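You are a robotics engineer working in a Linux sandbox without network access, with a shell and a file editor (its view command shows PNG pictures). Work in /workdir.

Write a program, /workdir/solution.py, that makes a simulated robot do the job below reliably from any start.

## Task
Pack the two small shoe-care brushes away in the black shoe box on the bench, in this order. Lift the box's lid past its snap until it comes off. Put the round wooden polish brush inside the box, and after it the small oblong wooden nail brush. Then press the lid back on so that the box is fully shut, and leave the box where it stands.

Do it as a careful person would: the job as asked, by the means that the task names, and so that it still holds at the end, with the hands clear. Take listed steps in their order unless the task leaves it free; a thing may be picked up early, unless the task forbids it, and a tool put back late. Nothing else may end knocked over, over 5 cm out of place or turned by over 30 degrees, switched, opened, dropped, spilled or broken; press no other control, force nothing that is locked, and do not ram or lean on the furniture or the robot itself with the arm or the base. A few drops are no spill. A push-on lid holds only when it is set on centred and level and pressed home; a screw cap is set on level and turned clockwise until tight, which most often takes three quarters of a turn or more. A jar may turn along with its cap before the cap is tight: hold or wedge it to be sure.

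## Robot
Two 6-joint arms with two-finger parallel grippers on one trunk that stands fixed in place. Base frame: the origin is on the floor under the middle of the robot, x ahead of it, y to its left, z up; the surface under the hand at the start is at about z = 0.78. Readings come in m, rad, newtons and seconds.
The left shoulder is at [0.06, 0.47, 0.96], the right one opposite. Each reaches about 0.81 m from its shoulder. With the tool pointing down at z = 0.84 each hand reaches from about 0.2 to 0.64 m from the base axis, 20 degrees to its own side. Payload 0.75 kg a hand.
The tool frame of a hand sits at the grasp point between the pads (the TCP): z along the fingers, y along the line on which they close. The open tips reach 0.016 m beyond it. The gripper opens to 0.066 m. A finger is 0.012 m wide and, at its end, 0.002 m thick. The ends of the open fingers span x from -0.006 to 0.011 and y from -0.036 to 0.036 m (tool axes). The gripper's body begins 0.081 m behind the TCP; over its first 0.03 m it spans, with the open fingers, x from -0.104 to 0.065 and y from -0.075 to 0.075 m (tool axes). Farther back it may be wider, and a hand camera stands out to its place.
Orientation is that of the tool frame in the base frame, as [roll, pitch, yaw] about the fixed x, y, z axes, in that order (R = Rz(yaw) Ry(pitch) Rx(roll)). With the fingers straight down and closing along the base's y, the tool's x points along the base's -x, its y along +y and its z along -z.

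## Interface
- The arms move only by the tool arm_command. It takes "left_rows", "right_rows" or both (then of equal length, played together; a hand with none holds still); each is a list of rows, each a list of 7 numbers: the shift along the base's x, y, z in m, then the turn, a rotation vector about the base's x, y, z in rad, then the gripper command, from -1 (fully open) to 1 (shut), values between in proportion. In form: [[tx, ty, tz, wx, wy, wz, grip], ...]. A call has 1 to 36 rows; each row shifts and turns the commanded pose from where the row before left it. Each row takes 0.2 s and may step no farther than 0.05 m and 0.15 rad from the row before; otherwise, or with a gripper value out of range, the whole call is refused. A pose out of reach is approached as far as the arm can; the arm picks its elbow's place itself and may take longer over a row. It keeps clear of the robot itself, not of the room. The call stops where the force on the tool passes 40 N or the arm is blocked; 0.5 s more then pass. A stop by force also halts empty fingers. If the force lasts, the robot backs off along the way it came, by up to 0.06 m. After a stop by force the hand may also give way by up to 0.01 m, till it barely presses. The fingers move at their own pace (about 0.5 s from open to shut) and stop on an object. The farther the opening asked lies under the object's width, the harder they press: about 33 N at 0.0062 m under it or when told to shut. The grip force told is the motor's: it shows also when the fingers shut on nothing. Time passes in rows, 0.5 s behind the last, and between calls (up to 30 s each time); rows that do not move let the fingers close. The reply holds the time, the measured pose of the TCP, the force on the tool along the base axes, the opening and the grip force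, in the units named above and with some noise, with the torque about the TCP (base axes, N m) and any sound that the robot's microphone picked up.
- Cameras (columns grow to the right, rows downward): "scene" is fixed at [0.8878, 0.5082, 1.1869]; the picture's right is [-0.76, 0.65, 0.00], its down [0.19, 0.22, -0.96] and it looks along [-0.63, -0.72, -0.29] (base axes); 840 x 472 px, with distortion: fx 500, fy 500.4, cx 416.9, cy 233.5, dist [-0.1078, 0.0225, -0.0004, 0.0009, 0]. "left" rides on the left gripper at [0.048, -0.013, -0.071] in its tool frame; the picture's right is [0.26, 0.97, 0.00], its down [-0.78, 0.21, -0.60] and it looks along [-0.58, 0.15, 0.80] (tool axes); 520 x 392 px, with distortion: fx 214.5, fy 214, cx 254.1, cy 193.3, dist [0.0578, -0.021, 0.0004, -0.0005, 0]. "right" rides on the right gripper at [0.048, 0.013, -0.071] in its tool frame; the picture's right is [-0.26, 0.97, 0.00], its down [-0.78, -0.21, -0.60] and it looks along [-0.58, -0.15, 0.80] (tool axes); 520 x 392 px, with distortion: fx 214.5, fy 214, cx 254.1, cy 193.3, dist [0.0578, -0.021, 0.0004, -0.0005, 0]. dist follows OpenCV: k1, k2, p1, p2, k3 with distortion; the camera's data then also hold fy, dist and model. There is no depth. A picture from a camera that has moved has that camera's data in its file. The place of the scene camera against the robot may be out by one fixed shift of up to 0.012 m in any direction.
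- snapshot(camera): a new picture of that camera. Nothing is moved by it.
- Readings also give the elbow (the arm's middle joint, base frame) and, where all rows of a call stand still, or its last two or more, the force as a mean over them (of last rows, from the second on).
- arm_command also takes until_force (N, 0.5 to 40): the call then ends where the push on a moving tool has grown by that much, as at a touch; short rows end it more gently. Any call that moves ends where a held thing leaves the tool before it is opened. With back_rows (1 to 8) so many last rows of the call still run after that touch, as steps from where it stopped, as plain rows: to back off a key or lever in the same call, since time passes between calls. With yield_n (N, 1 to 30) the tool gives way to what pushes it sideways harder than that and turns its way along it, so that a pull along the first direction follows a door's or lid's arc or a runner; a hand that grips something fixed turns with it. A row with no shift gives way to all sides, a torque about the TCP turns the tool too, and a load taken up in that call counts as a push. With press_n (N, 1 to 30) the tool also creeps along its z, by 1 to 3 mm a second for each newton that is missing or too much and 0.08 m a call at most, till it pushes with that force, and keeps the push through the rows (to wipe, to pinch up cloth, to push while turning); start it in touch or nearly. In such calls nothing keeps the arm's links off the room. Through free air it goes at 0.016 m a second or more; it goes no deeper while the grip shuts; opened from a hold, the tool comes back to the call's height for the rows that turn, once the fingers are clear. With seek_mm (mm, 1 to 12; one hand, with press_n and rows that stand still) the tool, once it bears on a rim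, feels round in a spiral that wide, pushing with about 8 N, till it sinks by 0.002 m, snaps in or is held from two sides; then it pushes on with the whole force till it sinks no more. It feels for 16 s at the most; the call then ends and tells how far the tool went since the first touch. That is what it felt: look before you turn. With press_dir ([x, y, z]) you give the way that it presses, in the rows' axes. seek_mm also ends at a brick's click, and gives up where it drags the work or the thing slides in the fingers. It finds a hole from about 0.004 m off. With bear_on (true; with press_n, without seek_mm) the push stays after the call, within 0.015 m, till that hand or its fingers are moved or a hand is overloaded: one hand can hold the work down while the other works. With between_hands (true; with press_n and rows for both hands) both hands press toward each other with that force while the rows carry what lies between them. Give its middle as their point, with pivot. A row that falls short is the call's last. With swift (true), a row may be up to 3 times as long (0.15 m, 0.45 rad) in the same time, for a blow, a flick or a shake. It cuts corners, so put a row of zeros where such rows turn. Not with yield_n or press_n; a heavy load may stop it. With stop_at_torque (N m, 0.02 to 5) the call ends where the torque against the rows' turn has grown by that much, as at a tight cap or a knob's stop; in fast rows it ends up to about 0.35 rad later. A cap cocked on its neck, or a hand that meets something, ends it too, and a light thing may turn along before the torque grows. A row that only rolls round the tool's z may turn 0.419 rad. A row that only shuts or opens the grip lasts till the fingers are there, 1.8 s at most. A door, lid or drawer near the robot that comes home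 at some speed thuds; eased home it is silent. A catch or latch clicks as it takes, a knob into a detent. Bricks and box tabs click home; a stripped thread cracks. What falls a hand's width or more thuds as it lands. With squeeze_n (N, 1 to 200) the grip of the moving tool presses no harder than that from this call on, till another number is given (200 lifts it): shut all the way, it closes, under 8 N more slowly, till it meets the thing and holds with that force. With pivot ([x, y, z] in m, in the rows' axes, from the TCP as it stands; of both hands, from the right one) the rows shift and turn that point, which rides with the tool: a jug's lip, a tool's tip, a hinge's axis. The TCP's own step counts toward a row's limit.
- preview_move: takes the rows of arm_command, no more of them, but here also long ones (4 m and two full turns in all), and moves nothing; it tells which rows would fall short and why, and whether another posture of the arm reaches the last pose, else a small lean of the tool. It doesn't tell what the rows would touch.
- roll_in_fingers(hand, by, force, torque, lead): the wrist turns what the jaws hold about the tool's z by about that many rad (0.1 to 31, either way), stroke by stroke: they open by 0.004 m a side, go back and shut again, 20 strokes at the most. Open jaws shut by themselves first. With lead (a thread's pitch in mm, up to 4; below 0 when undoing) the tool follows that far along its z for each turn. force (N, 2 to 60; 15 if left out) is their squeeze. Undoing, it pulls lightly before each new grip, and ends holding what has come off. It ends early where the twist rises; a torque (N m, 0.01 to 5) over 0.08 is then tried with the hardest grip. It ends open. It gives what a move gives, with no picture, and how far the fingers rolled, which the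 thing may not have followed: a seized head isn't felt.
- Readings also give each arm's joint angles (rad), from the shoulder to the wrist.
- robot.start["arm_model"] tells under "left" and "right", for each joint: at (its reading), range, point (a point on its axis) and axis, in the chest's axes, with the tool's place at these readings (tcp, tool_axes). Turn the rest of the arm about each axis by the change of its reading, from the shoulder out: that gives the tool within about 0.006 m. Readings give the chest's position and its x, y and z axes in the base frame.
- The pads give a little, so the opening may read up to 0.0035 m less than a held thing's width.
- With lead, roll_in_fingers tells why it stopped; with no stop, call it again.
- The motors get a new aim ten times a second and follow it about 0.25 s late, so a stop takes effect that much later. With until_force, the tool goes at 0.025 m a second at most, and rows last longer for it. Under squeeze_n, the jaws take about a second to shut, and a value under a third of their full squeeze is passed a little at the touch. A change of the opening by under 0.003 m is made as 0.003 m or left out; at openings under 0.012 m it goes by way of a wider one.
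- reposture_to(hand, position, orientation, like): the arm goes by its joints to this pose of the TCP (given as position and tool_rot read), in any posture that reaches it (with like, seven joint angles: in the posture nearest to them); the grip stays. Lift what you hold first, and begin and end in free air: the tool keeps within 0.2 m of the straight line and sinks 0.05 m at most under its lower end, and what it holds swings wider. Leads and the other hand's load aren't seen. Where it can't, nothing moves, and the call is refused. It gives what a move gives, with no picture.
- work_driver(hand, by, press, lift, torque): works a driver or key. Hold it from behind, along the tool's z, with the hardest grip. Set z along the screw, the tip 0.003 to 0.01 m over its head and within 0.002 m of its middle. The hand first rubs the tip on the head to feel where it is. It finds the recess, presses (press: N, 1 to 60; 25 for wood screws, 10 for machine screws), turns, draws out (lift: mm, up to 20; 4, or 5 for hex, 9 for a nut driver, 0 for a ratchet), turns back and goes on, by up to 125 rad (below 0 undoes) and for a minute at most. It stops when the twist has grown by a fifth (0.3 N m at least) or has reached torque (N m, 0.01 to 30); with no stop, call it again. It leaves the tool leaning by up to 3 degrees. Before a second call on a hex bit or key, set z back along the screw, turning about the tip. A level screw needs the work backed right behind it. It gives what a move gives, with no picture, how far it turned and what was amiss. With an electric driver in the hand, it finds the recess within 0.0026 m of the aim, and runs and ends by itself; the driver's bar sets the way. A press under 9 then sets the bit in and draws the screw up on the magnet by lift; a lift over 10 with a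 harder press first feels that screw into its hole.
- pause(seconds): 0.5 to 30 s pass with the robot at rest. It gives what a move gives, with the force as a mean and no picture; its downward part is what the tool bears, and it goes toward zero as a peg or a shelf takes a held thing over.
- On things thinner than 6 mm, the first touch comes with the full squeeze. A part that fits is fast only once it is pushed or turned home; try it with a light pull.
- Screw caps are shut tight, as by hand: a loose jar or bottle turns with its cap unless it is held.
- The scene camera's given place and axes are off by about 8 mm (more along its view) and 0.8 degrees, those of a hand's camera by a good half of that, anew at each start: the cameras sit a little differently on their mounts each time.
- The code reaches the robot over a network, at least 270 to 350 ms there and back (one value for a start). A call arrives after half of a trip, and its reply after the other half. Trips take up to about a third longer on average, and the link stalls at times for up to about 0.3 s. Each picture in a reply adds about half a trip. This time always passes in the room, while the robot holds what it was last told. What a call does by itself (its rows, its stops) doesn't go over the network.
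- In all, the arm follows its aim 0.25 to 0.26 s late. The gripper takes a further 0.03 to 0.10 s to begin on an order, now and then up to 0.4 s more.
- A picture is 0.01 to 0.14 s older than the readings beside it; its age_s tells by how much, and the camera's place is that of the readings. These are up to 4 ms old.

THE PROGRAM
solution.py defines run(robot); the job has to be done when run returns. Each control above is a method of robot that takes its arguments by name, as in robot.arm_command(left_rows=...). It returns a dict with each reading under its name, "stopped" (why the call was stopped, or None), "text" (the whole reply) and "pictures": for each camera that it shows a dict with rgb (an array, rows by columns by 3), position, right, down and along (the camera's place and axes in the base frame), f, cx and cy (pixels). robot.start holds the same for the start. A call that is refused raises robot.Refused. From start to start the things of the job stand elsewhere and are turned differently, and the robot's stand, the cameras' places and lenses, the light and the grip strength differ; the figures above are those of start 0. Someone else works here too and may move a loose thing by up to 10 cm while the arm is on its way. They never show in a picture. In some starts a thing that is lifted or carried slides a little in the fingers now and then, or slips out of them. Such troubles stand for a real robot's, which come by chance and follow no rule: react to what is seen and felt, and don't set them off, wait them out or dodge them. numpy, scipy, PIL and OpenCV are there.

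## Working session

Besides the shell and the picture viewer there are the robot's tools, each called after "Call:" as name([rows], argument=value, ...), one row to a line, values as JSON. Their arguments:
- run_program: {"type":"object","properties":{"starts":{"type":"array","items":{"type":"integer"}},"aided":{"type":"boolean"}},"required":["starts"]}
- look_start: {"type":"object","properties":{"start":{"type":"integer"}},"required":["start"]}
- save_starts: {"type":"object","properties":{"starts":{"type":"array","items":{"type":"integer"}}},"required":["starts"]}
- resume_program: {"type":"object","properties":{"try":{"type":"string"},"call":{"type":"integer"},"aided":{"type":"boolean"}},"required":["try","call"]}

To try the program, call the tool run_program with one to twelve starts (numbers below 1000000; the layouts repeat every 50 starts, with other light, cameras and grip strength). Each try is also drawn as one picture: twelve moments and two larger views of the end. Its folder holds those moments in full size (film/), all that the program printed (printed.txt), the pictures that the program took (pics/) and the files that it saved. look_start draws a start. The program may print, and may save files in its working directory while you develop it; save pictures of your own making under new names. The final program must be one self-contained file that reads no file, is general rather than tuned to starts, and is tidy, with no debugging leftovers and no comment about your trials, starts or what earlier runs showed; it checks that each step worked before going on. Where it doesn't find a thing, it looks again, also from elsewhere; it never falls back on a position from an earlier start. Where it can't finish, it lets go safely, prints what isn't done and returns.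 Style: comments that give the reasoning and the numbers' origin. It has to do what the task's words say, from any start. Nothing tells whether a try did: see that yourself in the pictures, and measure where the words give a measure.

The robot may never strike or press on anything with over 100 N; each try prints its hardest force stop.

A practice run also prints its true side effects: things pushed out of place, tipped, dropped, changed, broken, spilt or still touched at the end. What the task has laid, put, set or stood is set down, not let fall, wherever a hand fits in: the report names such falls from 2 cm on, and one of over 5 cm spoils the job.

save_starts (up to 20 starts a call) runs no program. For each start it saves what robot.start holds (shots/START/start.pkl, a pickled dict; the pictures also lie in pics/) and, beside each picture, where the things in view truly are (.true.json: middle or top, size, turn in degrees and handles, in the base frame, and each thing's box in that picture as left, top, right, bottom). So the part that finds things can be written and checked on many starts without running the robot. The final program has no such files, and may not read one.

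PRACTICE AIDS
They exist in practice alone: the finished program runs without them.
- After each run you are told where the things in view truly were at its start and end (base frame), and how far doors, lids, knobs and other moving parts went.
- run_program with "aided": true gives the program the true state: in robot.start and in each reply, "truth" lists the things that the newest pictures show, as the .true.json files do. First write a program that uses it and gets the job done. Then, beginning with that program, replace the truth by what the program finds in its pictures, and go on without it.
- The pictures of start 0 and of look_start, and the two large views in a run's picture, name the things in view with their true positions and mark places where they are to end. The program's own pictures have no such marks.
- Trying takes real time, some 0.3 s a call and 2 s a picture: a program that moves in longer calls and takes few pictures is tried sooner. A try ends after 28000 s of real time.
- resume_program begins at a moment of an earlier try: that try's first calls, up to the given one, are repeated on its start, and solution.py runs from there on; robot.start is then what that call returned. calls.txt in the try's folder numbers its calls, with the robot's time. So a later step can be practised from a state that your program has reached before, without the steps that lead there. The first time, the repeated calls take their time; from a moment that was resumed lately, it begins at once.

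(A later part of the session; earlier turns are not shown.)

```bash
cd /workdir; cat src/h_job.py
```

```text
# ---------------------------------------------------------------- the job

def at_tip(point, R):
    """The hand pose that puts the middle of the finger ends at a point."""
    return Pose(np.asarray(point) - R @ TIP, R)


def slanting(degrees, closing):
    """Tool axes for fingers that point along +y, so many degrees downward."""
    return tool_axes(turn(X, -degrees) @ Y, closing)


def inward(side):
    """Tool axes for fingers that come down at 45 degrees onto the box's left (1) or right (-1) end."""
    return tool_axes([0, -side, -1], side * X)


def raised(pose):
    """The pose at the height at which a hand, and what it holds, pass over the box and its lid."""
    return pose.shifted(Z * max(1.0 - pose.p[2], 0))


def pinch(depth):
    """The right hand's pose, in the lid's frame, with its lower finger so far under the right end.

    Slanted by 8 degrees, the upper finger gets past the lid's rounded edge even when the box's
    wall lets the lower one only 0.004 m under the skirt.
    """
    return Pose([0, -LID[1] / 2 - 0.0125 + depth, 0.003], slanting(8, Z))


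# The lid is too wide for the fingers but for that pinch, and on the bench it would leave no edge
# to get under. So once it is off it is laid astride the box, and slid aside till its middle is
# 0.02 m short of the box's end: there it still rests by itself.
SET_DOWN, ASIDE = 0.03, 0.13
# The skirt clears the walls by only 0.001 m, less than the hand can aim. So the lid comes down
# rolled, its near skirt well outside the near wall, and turned, so that this skirt meets the
# box's corner first. It is then rolled level while it nudges that corner along, which makes the
# far skirt drop just outside its wall. Each stage holds the arguments of `holding_lid`.
FUNNEL = [(-0.008, 0.022, 8, 7, 2.5), (-0.008, 0.0, 8, 7, 2.5), (0.0, -0.002, 8, 5.5, 2.5),
          (0.006, -0.01, 8, 0, 2.5), (0.003, -0.019, 8, 0, 0.5), (0.0, -0.029, 6.5, 0, 0)]
# Where the left camera sees all of the box between and above its fingers, in the box's frame.
OVERVIEW = Pose([-0.1, 0.08, 0.3], leaning(-20, 0, 0))
# Places from which the left camera searches the bench; the first one shows nearly all of it.
LOOKOUTS = [(0.25, 0.2), (0.33, 0.29), (0.33, 0.11), (0.45, 0.2), (0.25, 0.36), (0.45, 0.34), (0.27, 0.0)]


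def on_bench(point, margin):
    """Whether a point lies on the part of the bench that the left hand can get near."""
    return 0.22 - margin < point[0] < 0.8 + margin and -0.3 - margin < point[1] < 0.55 + margin


class Job:
    def __init__(self, robot):
        self.body = Body(robot)
        self.left, self.right = self.body.arms
        self.eyes = Eyes(self.body)
        self.lost = True        # whether the box has to be searched for
        self.been_off = False   # whether the lid has been seen clear of the box
        self.squeezes = [16, 20, 16, 22]    # for the tries at the snap (N); each shifts the box a little
        self.packed = {}        # the brushes in the box, with their poses in its frame
        self.picked_at = None
        self.failed_grips = []

    @property
    def box(self):
        return self.eyes.box

    @property
    def lid(self):
        return self.eyes.lid

    @property
    def snapped(self):
        """The snap pops as it gives, and is heard again as it takes."""
        return self.body.sounds.rfind("snap") >= self.body.sounds.rfind("pop")

    def shoot(self, *arms):
        return [self.eyes.shoot(arm) for arm in arms or self.body.arms]

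    def travel(self, goals):
        """Take hands to their goals by way of a safe height."""
        self.body.move({arm: arm.route(raised(arm.pose), raised(goal), goal) for arm, goal in goals.items()},
                       step=0.04, swing=0.14)

    def draw_back(self, *arms):
        """Take hands that reach in from the side away from the box, gently at first."""
        for way, step in ((0.015, 0.004), (0.045, 0.02)):
            self.body.move({arm: arm.pose.shifted(-way * unit(arm.pose.R[:, 2] * [1, 1, 0])) for arm in arms},
                           step=step, touching=True)
        self.eyes.box_may_have_moved(0.008, 0.04)
        for arm in arms:
            arm.gap = FULL_OPENING

    # ------------------------------------------------------------ the box

    def find_box(self):
        """Search the bench for the box, then take a closer look from beside where it seems to be."""
        first = self.box is None
        pictures = self.body.robot.start["pictures"]
        shots = [self.eyes.shoot(arm, pictures[arm.side]) for arm in self.body.arms] if first else self.shoot()
        for x, y, z in ((-0.12, 0.35, 0.23), (-0.2, 0.2, 0.3), (-0.1, 0.26, 0.33)):
            middle = self.box.p if self.eyes.find_box(shots) else np.array([0.5, 0, BENCH])
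            self.travel({arm: Pose(middle + [x, side * y, z], leaning(0, 10, 0))
                         for arm, side in zip(self.body.arms, (1, -1))})
            shots = shots[-2:] + self.shoot()
            # Beside the box the fingers stand out against the bare bench.
            for arm in self.body.arms:
                if arm not in self.eyes.mounted and not arm.load:
                    self.eyes.fit_mount([shot for shot in shots if shot.arm is arm])
            if self.eyes.find_box(shots) and len(self.eyes.mounted) == 2:
                self.lost = False
                return
        raise Setback("the shoe box was not found")

    def check_box(self, *arms):
        if not self.eyes.look(self.shoot(*arms)):
            self.lost = True
            raise Setback("the box is not where it was")

    def pry(self, squeeze):
        """Work the lid's right end up past the snap.

        The box is lighter than the snap is strong, so it must be held down, and its walls can
        only be held by friction. The hands squeeze it from its ends just under the lid's skirt.
        The right hand then rolls about its far finger, which stays put on the wall, so that its
        near finger rises under the skirt.
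        """
        left, right = self.body.arms
        pry_R = turn(Z, 3) @ slanting(25, -X)      # turned a little, so that the far finger bears

        def poses(gap, lift=0.0):
            # The skirt ends 0.084 m up, and the round brush, which may stand close by, 0.062 m.
            # The far finger is in line with the left hand, or the squeeze would turn the box.
            return {left: self.box * at_tip([0.003, BOX[1] / 2 + 0.002 + gap, 0.068 + gap], inward(1)),
                    right: self.box * at_tip([-0.013, -BOX[1] / 2 - gap, 0.066 + lift + gap / 3], pry_R)}

        self.travel(poses(0.06))
        self.check_box()
        left.gap, right.gap = 0.0, 0.03
        try:
            self.body.move(poses(0.015), step=0.015)
            self.check_box()
            self.body.settle(poses(0.003), step=0.006, within=0.0015)
            push = {left: -squeeze * self.box.R[:, 1], right: squeeze * self.box.R[:, 1]}
            self.body.move({left: left.pose, right: poses(-0.002)[right]}, least=8, push=push, rest=2)
            start = poses(-0.002, 0.008)[right]
            self.body.move({right: start}, least=3, push=push, rest=1)
            far_tip = start.at([0.002, -0.016, TIP[2]])
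            rolled = [start.turned(turn(self.box.R[:, 1], angle), far_tip) for angle in range(0, 55, 6)]
            for k in (3, 6, 9):
                self.body.move({right: rolled[k - 2:k + 1]}, least=2, push=push, rest=1)
            # Rolled as far as the hand may go, the fingers spread to lift the rest of the way.
            for gap in (0.037, 0.044, 0.05):
                if self.snapped:
                    self.body.set_gap(right, gap)
            right.gap = 0.03
            self.body.move({right: rolled[6].shifted(-0.012 * Z)}, least=5, push={right: 0.6 * push[right]})
        finally:
            self.draw_back(left, right)

    # ------------------------------------------------------------ the lid

    def find_lid(self):
        """See how the lid lies on the box."""
        beside = SHUT * pinch(-0.07 - max(shift_of(self.lid), 0)).shifted(0.02 * Z)
        self.travel({self.left: self.left.within_reach(self.box * OVERVIEW, ahead=0.2), self.right: self.box * beside})
        shots = self.shoot()
        # A lid that has slipped out of the fingers may lie on the rim anyhow.
        askew = [Pose([x, y, BOX[2] + LID[2] / 4], turn(Z, yaw) @ turn(X, 5))
                 for x, y, yaw in itertools.product((-0.035, 0, 0.035), (-0.09, -0.045, 0), (-15, 0, 15))]
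        for guesses in ([self.lid, SHUT, astride(SET_DOWN), astride(0.08)], askew):
            sight = max((self.eyes.sight(shots, lid=guess) for guess in guesses), key=lambda sight: sight.merit)
            if sight.fits(0, 10) and sight.fits(1, 25):
                break
        else:
            self.lost = True
            raise Setback("the lid is not seen on the box")
        self.eyes.believe(sight)
        # Where the box's walls hold the lid, they tell its pose better than the pictures do.
        right_down, left_down = ends_down(sight.lid)
        self.eyes.lid = sight.lid if not right_down else SHUT if left_down else astride(shift_of(sight.lid))

    def pinch_lid(self):
        right = self.right
        overhang = -BOX[1] / 2 - self.lid.at([0, -LID[1] / 2, -LID[2] / 2])[1]
        # Told to go 0.004 m into the wall, the finger is sure to get as deep as it can.
        depth = min(overhang + 0.004, 0.014)

        def pose(depth):
            return self.box * self.lid * pinch(depth)

        self.body.move({right: pose(-0.016)}, step=0.015)
        self.check_box(right)
        self.body.settle({right: pose(-0.002)}, step=0.006)
        self.body.move({right: pose(depth)}, step=0.003, touching=True, rest=1)
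        self.eyes.box_may_have_moved(0.003, 0.01)
        self.check_box()
        self.body.set_gap(right, 0.0)
        if not 0.028 < right.opening < 0.042 or self.snapped:
            raise Setback("the lid is not loose between the fingers")
        # The pads set the lid's height and roll in the hand, but not its place across them.
        across = (pose(0).inverse() * right.pose).p @ pinch(0).R[0]
        right.load = pinch(min(depth, overhang)).shifted(across * X).inverse()

    def let_lid_go(self):
        """Open the right hand, which lowers the lid's end by 0.015 m, and come clear of it."""
        self.body.set_gap(self.right, FULL_OPENING)
        height = BENCH + self.lid.at([0, -LID[1] / 2, 0])[2] + 0.009
        self.body.move({self.right: Pose([*self.right.pose.p[:2], height], self.box.R @ slanting(15, Z))},
                       step=0.005, swing=0.06, touching=True)

    def holding_lid(self, x, z, pitch, roll, yaw):
        """The right hand's pose that has the lid's underside so far across and above the right wall."""
        R = turn(Z, yaw) @ turn(X, pitch) @ turn(Y, -roll)
        lid = Pose([x, -BOX[1] / 2, BOX[2] + z] - R @ [0, SET_DOWN - BOX[1] / 2, -LID[2] / 2], R)
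        return self.box * lid * self.right.load.inverse()

    def lift_lid(self):
        """Lift the loose lid clear of the box, and lay it astride."""
        right = self.right
        try:
            self.pinch_lid()
            # The far end droops in the pinch, and would jam on the box if it lagged behind.
            lifted = right.pose.turned(turn(self.box.R[:, 0], 4), right.pose.p)
            lifted.p[2] = BENCH + BOX[2] + 0.05
            self.body.move({right: [lifted, self.holding_lid(-0.008, 0.038, *FUNNEL[0][2:])]}, step=0.008, swing=0.03,
                           touching=True)
            self.eyes.box_may_have_moved(0.003, 0.01)
            sight = self.eyes.look(self.shoot())
            if not right.load:
                raise Setback("the lid has slipped out")
            if sight and sight.fits(1, 25):
                self.been_off, right.load = True, sight.lid
            self.body.settle({right: self.holding_lid(*FUNNEL[0])}, step=0.008, swing=0.03)
            for stage in FUNNEL[1:]:
                self.body.move({right: self.holding_lid(*stage)}, step=0.004, swing=0.02, touching=True)
            self.eyes.lid = astride(SET_DOWN)
            self.let_lid_go()
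        finally:
            self.body.set_gap(right, FULL_OPENING)
            self.draw_back(right)

    def slide_lid_aside(self):
        right = self.right
        try:
            self.pinch_lid()
            way = ASIDE - shift_of(self.lid)
            self.body.move({right: right.pose.shifted(-way * self.box.R[:, 1] + 0.002 * Z)}, step=0.008, touching=True)
            self.eyes.lid = astride(ASIDE)
            self.let_lid_go()
        finally:
            self.body.set_gap(right, FULL_OPENING)
            self.draw_back(right)

    def push_lid(self, side):
        """Push the lid's left (1) or right (-1) end to its place; the other end then drops over the rim."""
        arm = self.left if side > 0 else self.right
        end = self.lid.at([0, side * LID[1] / 2, 0])
        home = np.array([0, side * LID[1] / 2, max(end[2], SHUT.p[2] - 0.004)])

        def pose(point):
            return self.box * at_tip(point, inward(side))

        self.travel({arm: pose(end + [0, side * 0.04, 0.02])})
        self.check_box()
        arm.gap = 0.0
        try:
            self.body.settle({arm: pose(end + side * 0.014 * Y)}, step=0.01)
            # The slanting fingers touch 0.004 m ahead of their middle. Tilted, the lid only just
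            # spans the box, so they lift its end a little as they go the last bit.
            self.body.move({arm: [pose(end + side * 0.004 * Y), pose(home + side * 0.005 * Y)]}, step=0.006, touching=True)
            self.body.move({arm: pose(home + [0, -side * 0.001, 0.012])}, step=0.003, touching=True, rest=2)
        finally:
            self.draw_back(arm)

    def press_lid(self):
        """Press on the lid's middle, harder each time, till the snap is heard to take."""
        right = self.right

        def pose(height):
            # Leaning away from the shoulder, the hand gets there with the elbow well bent.
            return self.box * at_tip([0, 0, SHUT.p[2] + LID[2] / 2 + height], leaning(45, -30, 0))

        right.gap = 0.0
        self.travel({self.left: self.box * Pose([-0.12, 0.27, 0.28], DOWN), right: pose(0.03)})
        try:
            # The hand's height is only known to 0.01 m, which is worth 20 N either way.
            for force in range(0, 49, 8):
                self.body.move({right: pose(0.004)}, step=0.006, least=3, push={right: -force * Z}, rest=3)
                if self.snapped or right.force[2] > 30:
                    break
        finally:
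            self.body.move({right: pose(0.05)}, step=0.01, touching=True)
            right.gap = FULL_OPENING

    def lay_lid_astride(self):
        """Lift the lid and lay it down anew; if it lies too far left to be pinched, push it back first."""
        if shift_of(self.lid) < -0.003:
            self.push_lid(1)
        else:
            self.lift_lid()

    def open_box(self):
        for _ in range(5):
            while self.snapped:
                if not self.squeezes:
                    raise Setback("the lid's snap does not give")
                self.pry(self.squeezes.pop(0))
            self.find_lid()
            if self.been_off and shift_of(self.lid) > ASIDE - 0.012:
                return
            if self.been_off and ends_down(self.lid)[0] and self.lid is not SHUT:
                self.slide_lid_aside()
            else:
                self.lay_lid_astride()
        raise Setback("the lid does not come aside")

    def close_box(self):
        pushed = False
        for _ in range(6):
            self.find_lid()
            if self.lid is SHUT:
                if self.snapped:
                    return
                self.press_lid()
            # A lid that has been pushed home and still stands on the rim would only shove the box.
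            elif shift_of(self.lid) > (2 * SET_DOWN if not ends_down(self.lid)[0] else 0.01 if pushed else 0):
                self.push_lid(-1)
                pushed = True
            else:
                self.lay_lid_astride()
                pushed = False
        raise Setback("the lid does not shut")

    # ------------------------------------------------------------ the brushes

    def left_view(self):
        shots = self.shoot(self.left)
        self.eyes.look(shots)
        view = self.eyes.view(shots[0])
        view.cover((self.box * self.lid).at(LID_PART[0]), 3)
        return view

    def bench_view(self):
        view = self.left_view()
        view.cover(self.box.at(BOX_PART[0]), 3)
        return view

    def see_in_box(self, brush):
        """Whether the brush shows in the box; its pose is noted."""
        before = len(self.packed) - (brush in self.packed)
        x, y, _ = self.packed[brush].at(brush.middle) if brush in self.packed else 0.08 * Y
        spot, tried = self.box.at([np.clip(x, -0.07, 0.07), np.clip(y, 0.02, 0.13), 0.03]), []
        for _ in range(3):
            tried.append(self.eyes.viewpoint(self.left, spot, tried))
            self.travel({self.left: tried[-1]})
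            view = self.left_view()
            view.free &= view.mask(self.box.at(cuboid([*BOX[:2] - 0.016, 0], BOX[2] * Z)), 1)
            finds = find_brushes(view, True, lambda point, margin: over_box(self.box, point, margin))
            own = [find for find in finds if find.brush is brush]
            if own:
                self.packed[brush] = self.box.inverse() * own[0].pose
            # Leaning on a wall or on the other one, a brush may be taken for the wrong kind.
            if own or len(finds) > before > 0:
                return True
        return False

    def search(self, brush):
        """Look for a brush on the bench, going close to whatever may be it.

        Returns the find and posts for the other brush, or None.
        """
        hints, lookouts, examined, others = [], list(LOOKOUTS), [], []
        while hints or lookouts:
            if hints:
                examined.append(hints.pop(0))
                self.travel({self.left: self.eyes.viewpoint(self.left, examined[-1])})
            else:
                self.travel({self.left: Pose([*lookouts.pop(0), 1.04], DOWN)})
            view = self.bench_view()
            finds = find_brushes(view, False, on_bench)
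            others += [find for find in finds if find.score > 0.66]
            for find in sorted(finds, key=lambda find: (find.brush is brush, find.score), reverse=True):
                sure = (find.score > 0.66 and find.visible(view) > 0.75
                        and np.linalg.norm(find.middle - view.camera.p) < 0.33)
                if sure and find.brush is brush:
                    return find, [post for other in others if apart(other.spot, find.spot) > 0.035
                                  for post in posts_for(other.brush, other.pose)]
                if not sure and all(apart(find.spot, other) > 0.03 for other in examined + hints):
                    hints.insert(0 if find.brush is brush else len(hints), find.middle)
        return None

    def places(self, gap):
        posts = [post for brush, pose in self.packed.items() for post in posts_for(brush, self.box * pose)]
        # With the bench raised to the rim, nothing can be planned to straddle a wall.
        return Places(self.left, Ground(self.box, self.lid, posts, around=BOX[2]), gap)

    def pick(self, find, posts):
        """Grip a brush, looking again at each stage of the way down, and lift it."""
        left, brush = self.left, find.brush
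        places = self.places(find.rest.width + 0.012)

        def plan(view=None):
            # Clutter is only guessed from its outline, so it must not rule out every grip.
            for others in (posts + (clutter(view, find) if view else []), posts):
                best = best_grip(left, find, Ground(self.box, self.lid, others), places, self.failed_grips)
                if best:
                    return best
            raise Setback(f"the {brush.name} cannot be reached")

        def again(within):
            view = self.bench_view()
            new = follow(view, False, find, 0.025)
            if new.score < 0.57 * max(new.visible(view), 0.5) or apart(new.spot, find.spot) > within:
                self.failed_grips.append(grip)
                raise Setback(f"the {brush.name} is not where it was")
            return view, new

        grip = plan()
        self.travel({left: hovering(grip, 0.055)})
        view, find = again(0.03)
        grip = plan(view)
        self.body.move({left: left.route(hovering(grip, 0.025))}, step=0.015)
        _, close = again(0.015)
        grip, find = grip.shifted(close.middle - find.middle), close
        left.gap = min(find.rest.width + 0.024, FULL_OPENING)
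        self.body.settle({left: [hovering(grip, 0.0), grip]}, step=0.008, within=0.003)
        _, find = again(0.01)
        self.body.set_gap(left, 0.0)
        if abs(left.opening - find.rest.width) > 0.008:
            self.body.set_gap(left, FULL_OPENING)
            self.failed_grips.append(grip)
            raise Setback(f"the fingers missed the {brush.name}")
        left.load, self.picked_at = left.pose.inverse() * find.pose, left.pose
        self.body.move({left: left.pose.shifted(0.04 * Z)}, step=0.012)

    def put(self, brush):
        """Set the held brush down in the box."""
        left, held = self.left, self.left.load
        gap = left.opening + 0.014
        place = self.box.inverse() * self.places(gap).best(brush, held)
        above = Pose([*place.p[:2], 0.205], place.R)
        try:
            self.travel({left: self.box * above})
            self.check_box()
            self.body.settle({left: self.box * above}, within=0.003)
            self.body.move({left: self.box * place.shifted(0.015 * Z)}, step=0.012)
            self.body.move({left: self.box * place}, step=0.005, touching=True)
            self.body.set_gap(left, gap)
        finally:
            # Let go or slipped, a brush that left the hand over the box has most likely gone inside.
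            if not left.load and over_box(self.box, left.pose.at(held.p)):
                self.packed[brush] = self.box.inverse() * left.pose * held
            self.body.move({left: raised(left.pose)}, step=0.015, touching=True)
            self.eyes.box_may_have_moved(0.008, 0.03)

    def pack(self, brush):
        left = self.left
        if not left.load:
            left.gap = FULL_OPENING
            found = self.search(brush)
            if not found:
                # In the box it may lie out of sight, under the lid or behind a wall.
                if brush in self.packed or (self.picked_at and self.see_in_box(brush)):
                    return
                raise Setback(f"the {brush.name} was not found")
            self.packed.pop(brush, None)
            self.pick(*found)
        self.put(brush)
        left.gap = FULL_OPENING
        if not self.see_in_box(brush):
            raise Setback(f"the {brush.name} is not seen in the box")

    # ------------------------------------------------------------ the whole

    def insist(self, step):
        """Try a step till it works, each time from what is then seen; tell whether it did."""
        for _ in range(7):
            try:
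                if self.lost:
                    self.find_box()
                step()
                return True
            except (Setback, self.body.robot.Refused) as setback:
                print(f"Setback: {setback}")
        return False

    def leave(self):
        """Put back a brush that is still held, and take both hands clear."""
        if self.left.load:
            self.travel({self.left: self.picked_at.shifted(0.02 * Z)})
            self.body.move({self.left: self.picked_at}, step=0.005, touching=True)
            self.body.set_gap(self.left, FULL_OPENING)
        self.body.move({arm: raised(arm.pose) for arm in self.body.arms})

    def work(self):
        steps = [("take the lid off", self.open_box),
                 (f"put the {ROUND.name} in", lambda: self.pack(ROUND)),
                 (f"put the {NAIL.name} in", lambda: self.pack(NAIL)),
                 ("press the lid back on", self.close_box)]
        while steps and self.insist(steps[0][1]):
            steps.pop(0)
        self.lost = False
        self.insist(self.leave)
        print("Not done: " + "; ".join(name for name, _ in steps) if steps else "Done.")


def run(robot):
    Job(robot).work()
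```

```bash
cd /workdir; cat src/c_view.py src/d_things.py
```

```text
# ---------------------------------------------------------------- pictures

def camera_frame(picture):
    axes = np.array([picture["right"], picture["down"], picture["along"]]).T
    return Pose(picture["position"], exp(log(axes)))


class View:
    """A picture, taken by a camera (x right, y down, z along) that is mounted on a frame."""

    def __init__(self, picture, pose, mount=Pose()):
        self.pose, self.mount = pose, mount
        self.K = np.array([[picture["f"], 0, picture["cx"]],
                           [0, picture.get("fy", picture["f"]), picture["cy"]], [0, 0, 1]], float)
        self.dist = np.array(picture.get("dist", np.zeros(5)), float)
        self.rgb = cv2.GaussianBlur(picture["rgb"].astype(np.float32), (0, 0), 0.8)
        self.free = np.ones(self.rgb.shape[:2], np.uint8)      # 0 where the fingers are
        # Bench and card are brown, 30 levels or more redder than blue even in shadow, and the
        # room's walls are bright; the box and the fingers are colourless and dark.
        red, green, blue = np.moveaxis(self.rgb, -1, 0)
        self.brown = np.clip((red - blue - 8) / (0.15 * red + 35), 0, 1)
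        self.light = (self.brown + np.clip((self.rgb.max(-1) - 30) / 160, 0, 1)) / 2
        self.hue = (green - blue) / np.maximum(red - blue, 1)      # 0 is red, 1 yellow

    @property
    def camera(self):
        return self.pose * self.mount

    def pixels(self, points):
        x, y, z = np.moveaxis(self.camera.inverse().at(points), -1, 0)
        x, y = x / np.maximum(z, 1e-3), y / np.maximum(z, 1e-3)
        k1, k2, p1, p2, k3 = self.dist
        r2 = np.minimum(x * x + y * y, 2.6)     # past the picture's corners the polynomial folds back
        k = 1 + r2 * (k1 + r2 * (k2 + r2 * k3))
        dx, dy = np.clip(x, -2, 2), np.clip(y, -2, 2)
        bent = np.stack([x * k + 2 * p1 * dx * dy + p2 * (r2 + 2 * dx * dx),
                         y * k + p1 * (r2 + 2 * dy * dy) + 2 * p2 * dx * dy], -1)
        return np.clip(bent * np.diag(self.K)[:2] + self.K[:2, 2], -3000, 3000)

    def on_level(self, pixels, z):
        """The points at height z that these pixels show."""
        flat = cv2.undistortPoints(np.array(pixels, float).reshape(-1, 1, 2), self.K, self.dist)[:, 0]
        rays = np.c_[flat, np.ones(len(flat))] @ self.camera.R.T
        return self.camera.p + rays * (z - self.camera.p[2]) / np.minimum(rays[:, 2:], -0.05)

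    def sample(self, image, points):
        """Values of an image at an array of points, and where they are in free view."""
        u, v = np.moveaxis(self.pixels(points).astype(np.float32), -1, 0)
        seen = cv2.remap(self.free, u, v, cv2.INTER_NEAREST, borderValue=0) > 0
        return cv2.remap(image, u, v, cv2.INTER_LINEAR, borderMode=cv2.BORDER_REPLICATE), seen

    def mask(self, corners, margin):
        """The pixels that a block with these corners takes up, with a margin of pixels round it."""
        points = np.concatenate([np.linspace(*corners[[a, b]], 12) for a, b, *_ in EDGES])
        ahead = (points - self.camera.p) @ self.camera.R[:, 2] > 0.004
        mask = np.zeros_like(self.free)
        if ahead.any():
            hull = cv2.convexHull(self.pixels(points[ahead]).astype(np.int32))
            cv2.fillConvexPoly(mask, hull, 1)
            cv2.polylines(mask, [hull], True, 1, 2 * margin)
        return mask

    def cover(self, corners, margin):
        self.free &= 1 - self.mask(corners, margin)


# Corner 4i+2j+k of a block lies on side i, j, k of its three axes; face 2a+s is side s of axis a.
SIDES = np.array([[i >> 2 & 1, i >> 1 & 1, i & 1] for i in range(8)])
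FACES = [np.flatnonzero(SIDES[:, face // 2] == face % 2) for face in range(6)]
EDGES = [(*np.intersect1d(FACES[f], FACES[g]), f, g) for f in range(6) for g in range(f // 2 * 2 + 2, 6)]
BOTTOM, TOP = 4, 5
NOTHING, BLACK, CARD = range(3)


class Block:
    """A black convex body with six flat faces. All edges but the bottom ones are rounded by `radius`.

    A hollow one is open at the top, where it shows its inside of plain card.
    """

    def __init__(self, corners, radius=0.0, hollow=False):
        self.corners, self.radius, self.hollow = np.array(corners), radius, hollow
        self.middle = self.corners.mean(0)
        a, b, c, d = self.corners[FACES].transpose(1, 0, 2)
        normals = units(np.cross(d - a, c - b))
        self.normals = normals * np.sign(dots(normals, a - self.middle))[:, None]
        self.levels = dots(self.normals, a)

    def met(self, points, eye):
        """What the lines of sight meet of the block on their way to these points."""
        rate = (points - eye) @ self.normals.T
        at = (self.levels - eye @ self.normals.T) / np.where(np.abs(rate) < 1e-9, 1e-9, rate)
        entries = np.where(rate < 0, at, 0)
        hit = entries.max(-1) < np.where(rate >= 0, at, 1).min(-1).clip(None, 1)
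        return np.where(hit, np.where(self.hollow & (entries.argmax(-1) == TOP), CARD, BLACK), NOTHING)

    def outline(self, eye, spacing):
        """Points of the outline seen from `eye`, about `spacing` rad apart, and their way out."""
        facing = self.normals @ eye > self.levels
        points, outs = [np.zeros((0, 3))], [np.zeros((0, 3))]
        for a, b, f, g in EDGES:
            # Over the near rim the way out of the black leads into the opening.
            near_rim = self.hollow and g == TOP and facing[f] and facing[g]
            if facing[f] != facing[g] or near_rim:
                a, b = self.corners[[a, b]]
                line = np.linspace(a, b, 100)
                angle = np.cumsum(np.linalg.norm(np.diff(units(line - eye), axis=0), axis=1))
                line = line[np.searchsorted(angle, np.arange(spacing / 2, angle[-1] - spacing / 4, spacing))]
                out = units(np.cross(b - a, line - eye))
                out *= np.sign(out @ (self.normals[g] + self.normals[f] * (-1 if near_rim else 1)))[:, None]
                rounding = self.radius * (BOTTOM not in (f, g))
                points.append(line + rounding * (out - self.normals[f] - self.normals[g]))
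                outs.append(out)
        return np.concatenate(points), np.concatenate(outs)


def cuboid(size, middle=(0, 0, 0)):
    return (SIDES - 0.5) * size + middle


class Thing:
    """Blocks that are fixed in one frame, each given as the arguments of `Block`.

    A glossy thing mirrors the bench, and may look as brown as the bench does in shadow.
    """

    def __init__(self, pose, *parts, glossy=False):
        self.pose, self.parts, self.glossy = pose, parts, glossy

    def blocks(self):
        return [Block(self.pose.at(corners), *rest) for corners, *rest in self.parts]


def outlines(view, things):
    """The outline points that show: their things, the points, their ways out, and if matt black is inside."""
    eye, focal = view.camera.p, view.K[0, 0]
    blocks = [(k, block) for k, thing in enumerate(things) for block in thing.blocks()]
    found = []
    for k, block in blocks:
        points, outs = block.outline(eye, 6 / focal)
        inside, outside = (eye + 50 * (units(points - eye) + outs * pixels / focal) for pixels in (-6, 2.5))
        shows = np.ones(len(points), bool)
        for _, other in blocks:
            if other is not block:
                shows &= (other.met(points, eye) == NOTHING) & (other.met(outside, eye) != BLACK)
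        matt = (block.met(inside, eye) == BLACK) & (not things[k].glossy)
        found.append((np.full(shows.sum(), k), points[shows], outs[shows], matt[shows]))
    return map(np.concatenate, zip(*found))


def edge_strengths(view, points, steps, matt, reach):
    """Search across an outline, `reach` steps of a pixel to either side, for dark-to-light edges.

    Returns the edge's strength at each offset, whether the point itself is in free view, and
    whether brown shows there where the thing has to be black.
    """
    if not len(points):
        return np.zeros((0, 2 * reach + 1)), *np.zeros((2, 0), bool)
    offsets = np.arange(-reach - 6, reach + 4)[:, None]
    values, seen = view.sample(np.dstack([view.light, view.hue, view.brown]), points[:, None] + offsets * steps[:, None])
    means = np.moveaxis(values[:, :-2] + values[:, 1:-1] + values[:, 2:], -1, 0) / 3
    (light_in, hue_in, brown_in), (light_out, hue_out, brown_out) = means[..., 3:-4], means[..., 7:]
    # The black faces stay under 0.15 in brown; the bench has 0.3 or more even in their shadow.
    colourless = np.clip((0.4 - means[2, :, :-7]) / 0.25, 0, 1)
    black = (light_out - light_in) * np.clip(2 - 3 * light_in, 0, 1)
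    # Where the open box shows its inside, yellow card meets the redder bench: 0.2 less in hue.
    card = np.minimum(1.5 * (hue_in - hue_out), 0.4) * (np.minimum(brown_in, brown_out) > 0.4)
    seen = seen[:, 1:-8] & seen[:, 9:]
    strength = np.where(matt[:, None], black * colourless, np.maximum(black, card)) * seen
    return strength.clip(0), seen[:, reach], seen[:, reach] & matt & (colourless[:, reach] == 0)


def best_shift(rates, strengths, state, reach, random):
    """The change of state that puts most of the outline on edges.

    Far from the answer the nearest edge is often the wrong one, so many states are tried at
    once, narrowing in on the best. Only changes that move the outline visibly are tried.
    """
    _, sizes, ways = np.linalg.svd(rates / np.sqrt(len(rates)), full_matrices=False)
    ways = ways[:max(1, np.sum(sizes > 0.5))]
    mean = np.zeros(len(ways))
    root = np.diag(np.minimum(1.3, 0.45 * reach / sizes[:len(ways)]))
    for width in reach * np.array([0.16, 0.12, 0.09, 0.07, 0.05]):
        soft = cv2.dilate(strengths.clip(0, 0.3).astype(np.float32), np.ones((1, int(width) | 1)))
        soft = np.pad(gaussian_filter1d(soft, width / 2, axis=1), ((0, 0), (1, 1)))
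        tries = mean + random.standard_normal((2000, len(ways))) @ root
        at = np.rint(tries @ ways @ rates.T).astype(int).clip(-reach - 1, reach + 1) + reach + 1
        total = tries @ ways + state
        best = tries[np.argsort(0.1 * dots(total, total) - soft[np.arange(len(rates)), at].sum(1))[:80]]
        mean = best.mean(0)
        root = 1.2 * np.linalg.cholesky(np.atleast_2d(np.cov(best.T)) + 1e-6 * np.eye(len(ways))).T
    return mean @ ways


Fit = namedtuple("Fit", "state covariance hits shares")


def fit_outlines(views, things, movers):
    """Shift and turn views and things until the outlines lie on the pictures' edges.

    `movers` gives for each view or thing that may move a matrix that makes its shift and turn
    out of a common state, whose parts are expected to be 0 +- 1. The result holds for each
    thing the number of outline points on an edge, less two for each that the picture belies,
    and their share of those in free view.
    """
    starts = {mover: mover.pose for mover in movers}
    size = len(next(iter(movers.values())).T)
    state, information = np.zeros(size), np.eye(size)
    random = np.random.default_rng(0)
    for reach in (50, 20, 6, 3, 3):
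        searches = []
        for view in views:
            owners, points, outs, matt = outlines(view, things)
            pixel = np.linalg.norm(points - view.camera.p, axis=1, keepdims=True) / view.K[0, 0]
            rates = np.zeros((len(points), size))
            for mover, matrix in movers.items():
                sign = np.array([mover is thing for thing in things])[owners, None] - 1.0 * (mover is view)
                rates += np.c_[outs, np.cross(points - mover.pose.p, outs)] @ matrix * sign / pixel
            searches.append((owners, rates, *edge_strengths(view, points, outs * pixel, matt, reach)))
        owners, rates, strengths, seen, wrong = map(np.concatenate, zip(*searches))
        useful = strengths.max(1) > 0.05
        if useful.sum() < 3:
            return Fit(state, np.eye(size), *np.zeros((2, len(things))))
        if reach > 10:
            step = best_shift(rates[useful], strengths[useful], state, reach, random)
        else:
            at = strengths.argmax(1).clip(1, 2 * reach - 1)
            before, peak, after = (strengths[np.arange(len(at)), at + k] for k in (-1, 0, 1))
            offset = at - reach + (before - after) / np.minimum(2 * (before + after - 2 * peak), -1e-3)
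            found = (peak > 0.1) & (peak >= before) & (peak >= after)
            step = np.zeros(size)
            for _ in range(5):
                # Neighbouring points share their errors, so each counts as 2 pixels uncertain.
                weight = found / (1 + ((offset - rates @ step) * 3 / reach) ** 2) / 2 ** 2
                information = (rates.T * weight) @ rates + np.eye(size)
                step = np.linalg.solve(information, (rates.T * weight) @ offset - state)
        state = state + step
        for mover, matrix in movers.items():
            mover.pose = starts[mover].plus(matrix @ state)
    on_edge = found & (np.abs(offset - rates @ step) < 1.5)
    hits, in_view = (np.bincount(owners, counts, len(things)) for counts in (on_edge - 2.0 * wrong, seen | on_edge))
    return Fit(state, np.linalg.inv(information), hits.clip(0), hits.clip(0) / in_view.clip(1))


# ---------------------------------------------------------------- what the things look like

BENCH = 0.78
BOX = np.array([0.191, 0.311, 0.116])       # across, along, high
LID = np.array([0.199, 0.319, 0.036])
SKIRT = 0.033                               # how far the lid goes down over the rim
SHUT = Pose([0, 0, 0.102])                  # middle of the shut lid over the box's foot
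BOX_PART = (cuboid(BOX, [0, 0, BOX[2] / 2]), 0.0, True)
LID_PART = (cuboid(LID), 0.004)


def over_box(box, points, margin=0.0):
    return np.all(np.abs(box.inverse().at(points))[..., :2] < BOX[:2] / 2 + margin, -1)


def lid_part(pose):
    return pose.at(LID_PART[0]), LID_PART[1]


def astride(shift):
    """The lid slid to the right on the box: its left end stands on the long walls, its top rests
    on the right wall, and its long skirts hang down on either side and guide it."""
    R = turn(X, np.degrees(np.arcsin(SKIRT / (LID[1] / 2 - shift + BOX[1] / 2))))
    return Pose([0, LID[1] / 2 - shift, BOX[2]] - R @ [0, LID[1] / 2, -LID[2] / 2], R)


def shift_of(lid):
    """How far the lid's left end lies to the right of its place on the shut box."""
    return LID[1] / 2 - lid.at([0, LID[1] / 2, -LID[2] / 2])[1]


def ends_down(lid):
    """Whether the lid's right and its left end hang down round the box, or stand on its rim."""
    return lid.at(LID_PART[0])[::2, 2].reshape(2, 2).max(0) < BOX[2] - SKIRT / 2


# Sections through a finger, fitted to its outline in the hand cameras: z, then the range of
# x, then the range of y beyond half the opening (tool axes).
FINGER = [(0.016, -0.0002, 0.0092, 0.0, 0.002), (-0.02, -0.0126, 0.0166, 0.0033, 0.0172),
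          (-0.065, -0.027, 0.030, 0.005, 0.034)]


def finger_parts(opening, piece):
    sections = FINGER[piece:piece + 2]
    return [(np.array([[sections[k][1 + i], side * (opening / 2 + sections[k][3 + j]), sections[k][0]]
                       for i, j, k in SIDES]), 0.0) for side in (-1, 1)]


def span(x, y, z):
    return np.array([[x[i], y[j], z[k]] for i, j, k in SIDES])


# The hand behind the fingers (tool axes): rail, camera, housing, wrist.
HAND = [span((-0.025, 0.025), (-0.075, 0.075), (-0.076, -0.095)),
        span((0.025, 0.065), (-0.026, 0.026), (-0.069, -0.09)),
        span((-0.106, -0.05), (-0.03, 0.03), (-0.083, -0.11)),
        span((-0.03, 0.03), (-0.03, 0.03), (-0.095, -0.16))]
BRUSH_IN_HAND = span((-0.05, 0.055), (-0.02, 0.02), (-0.005, 0.05))
```

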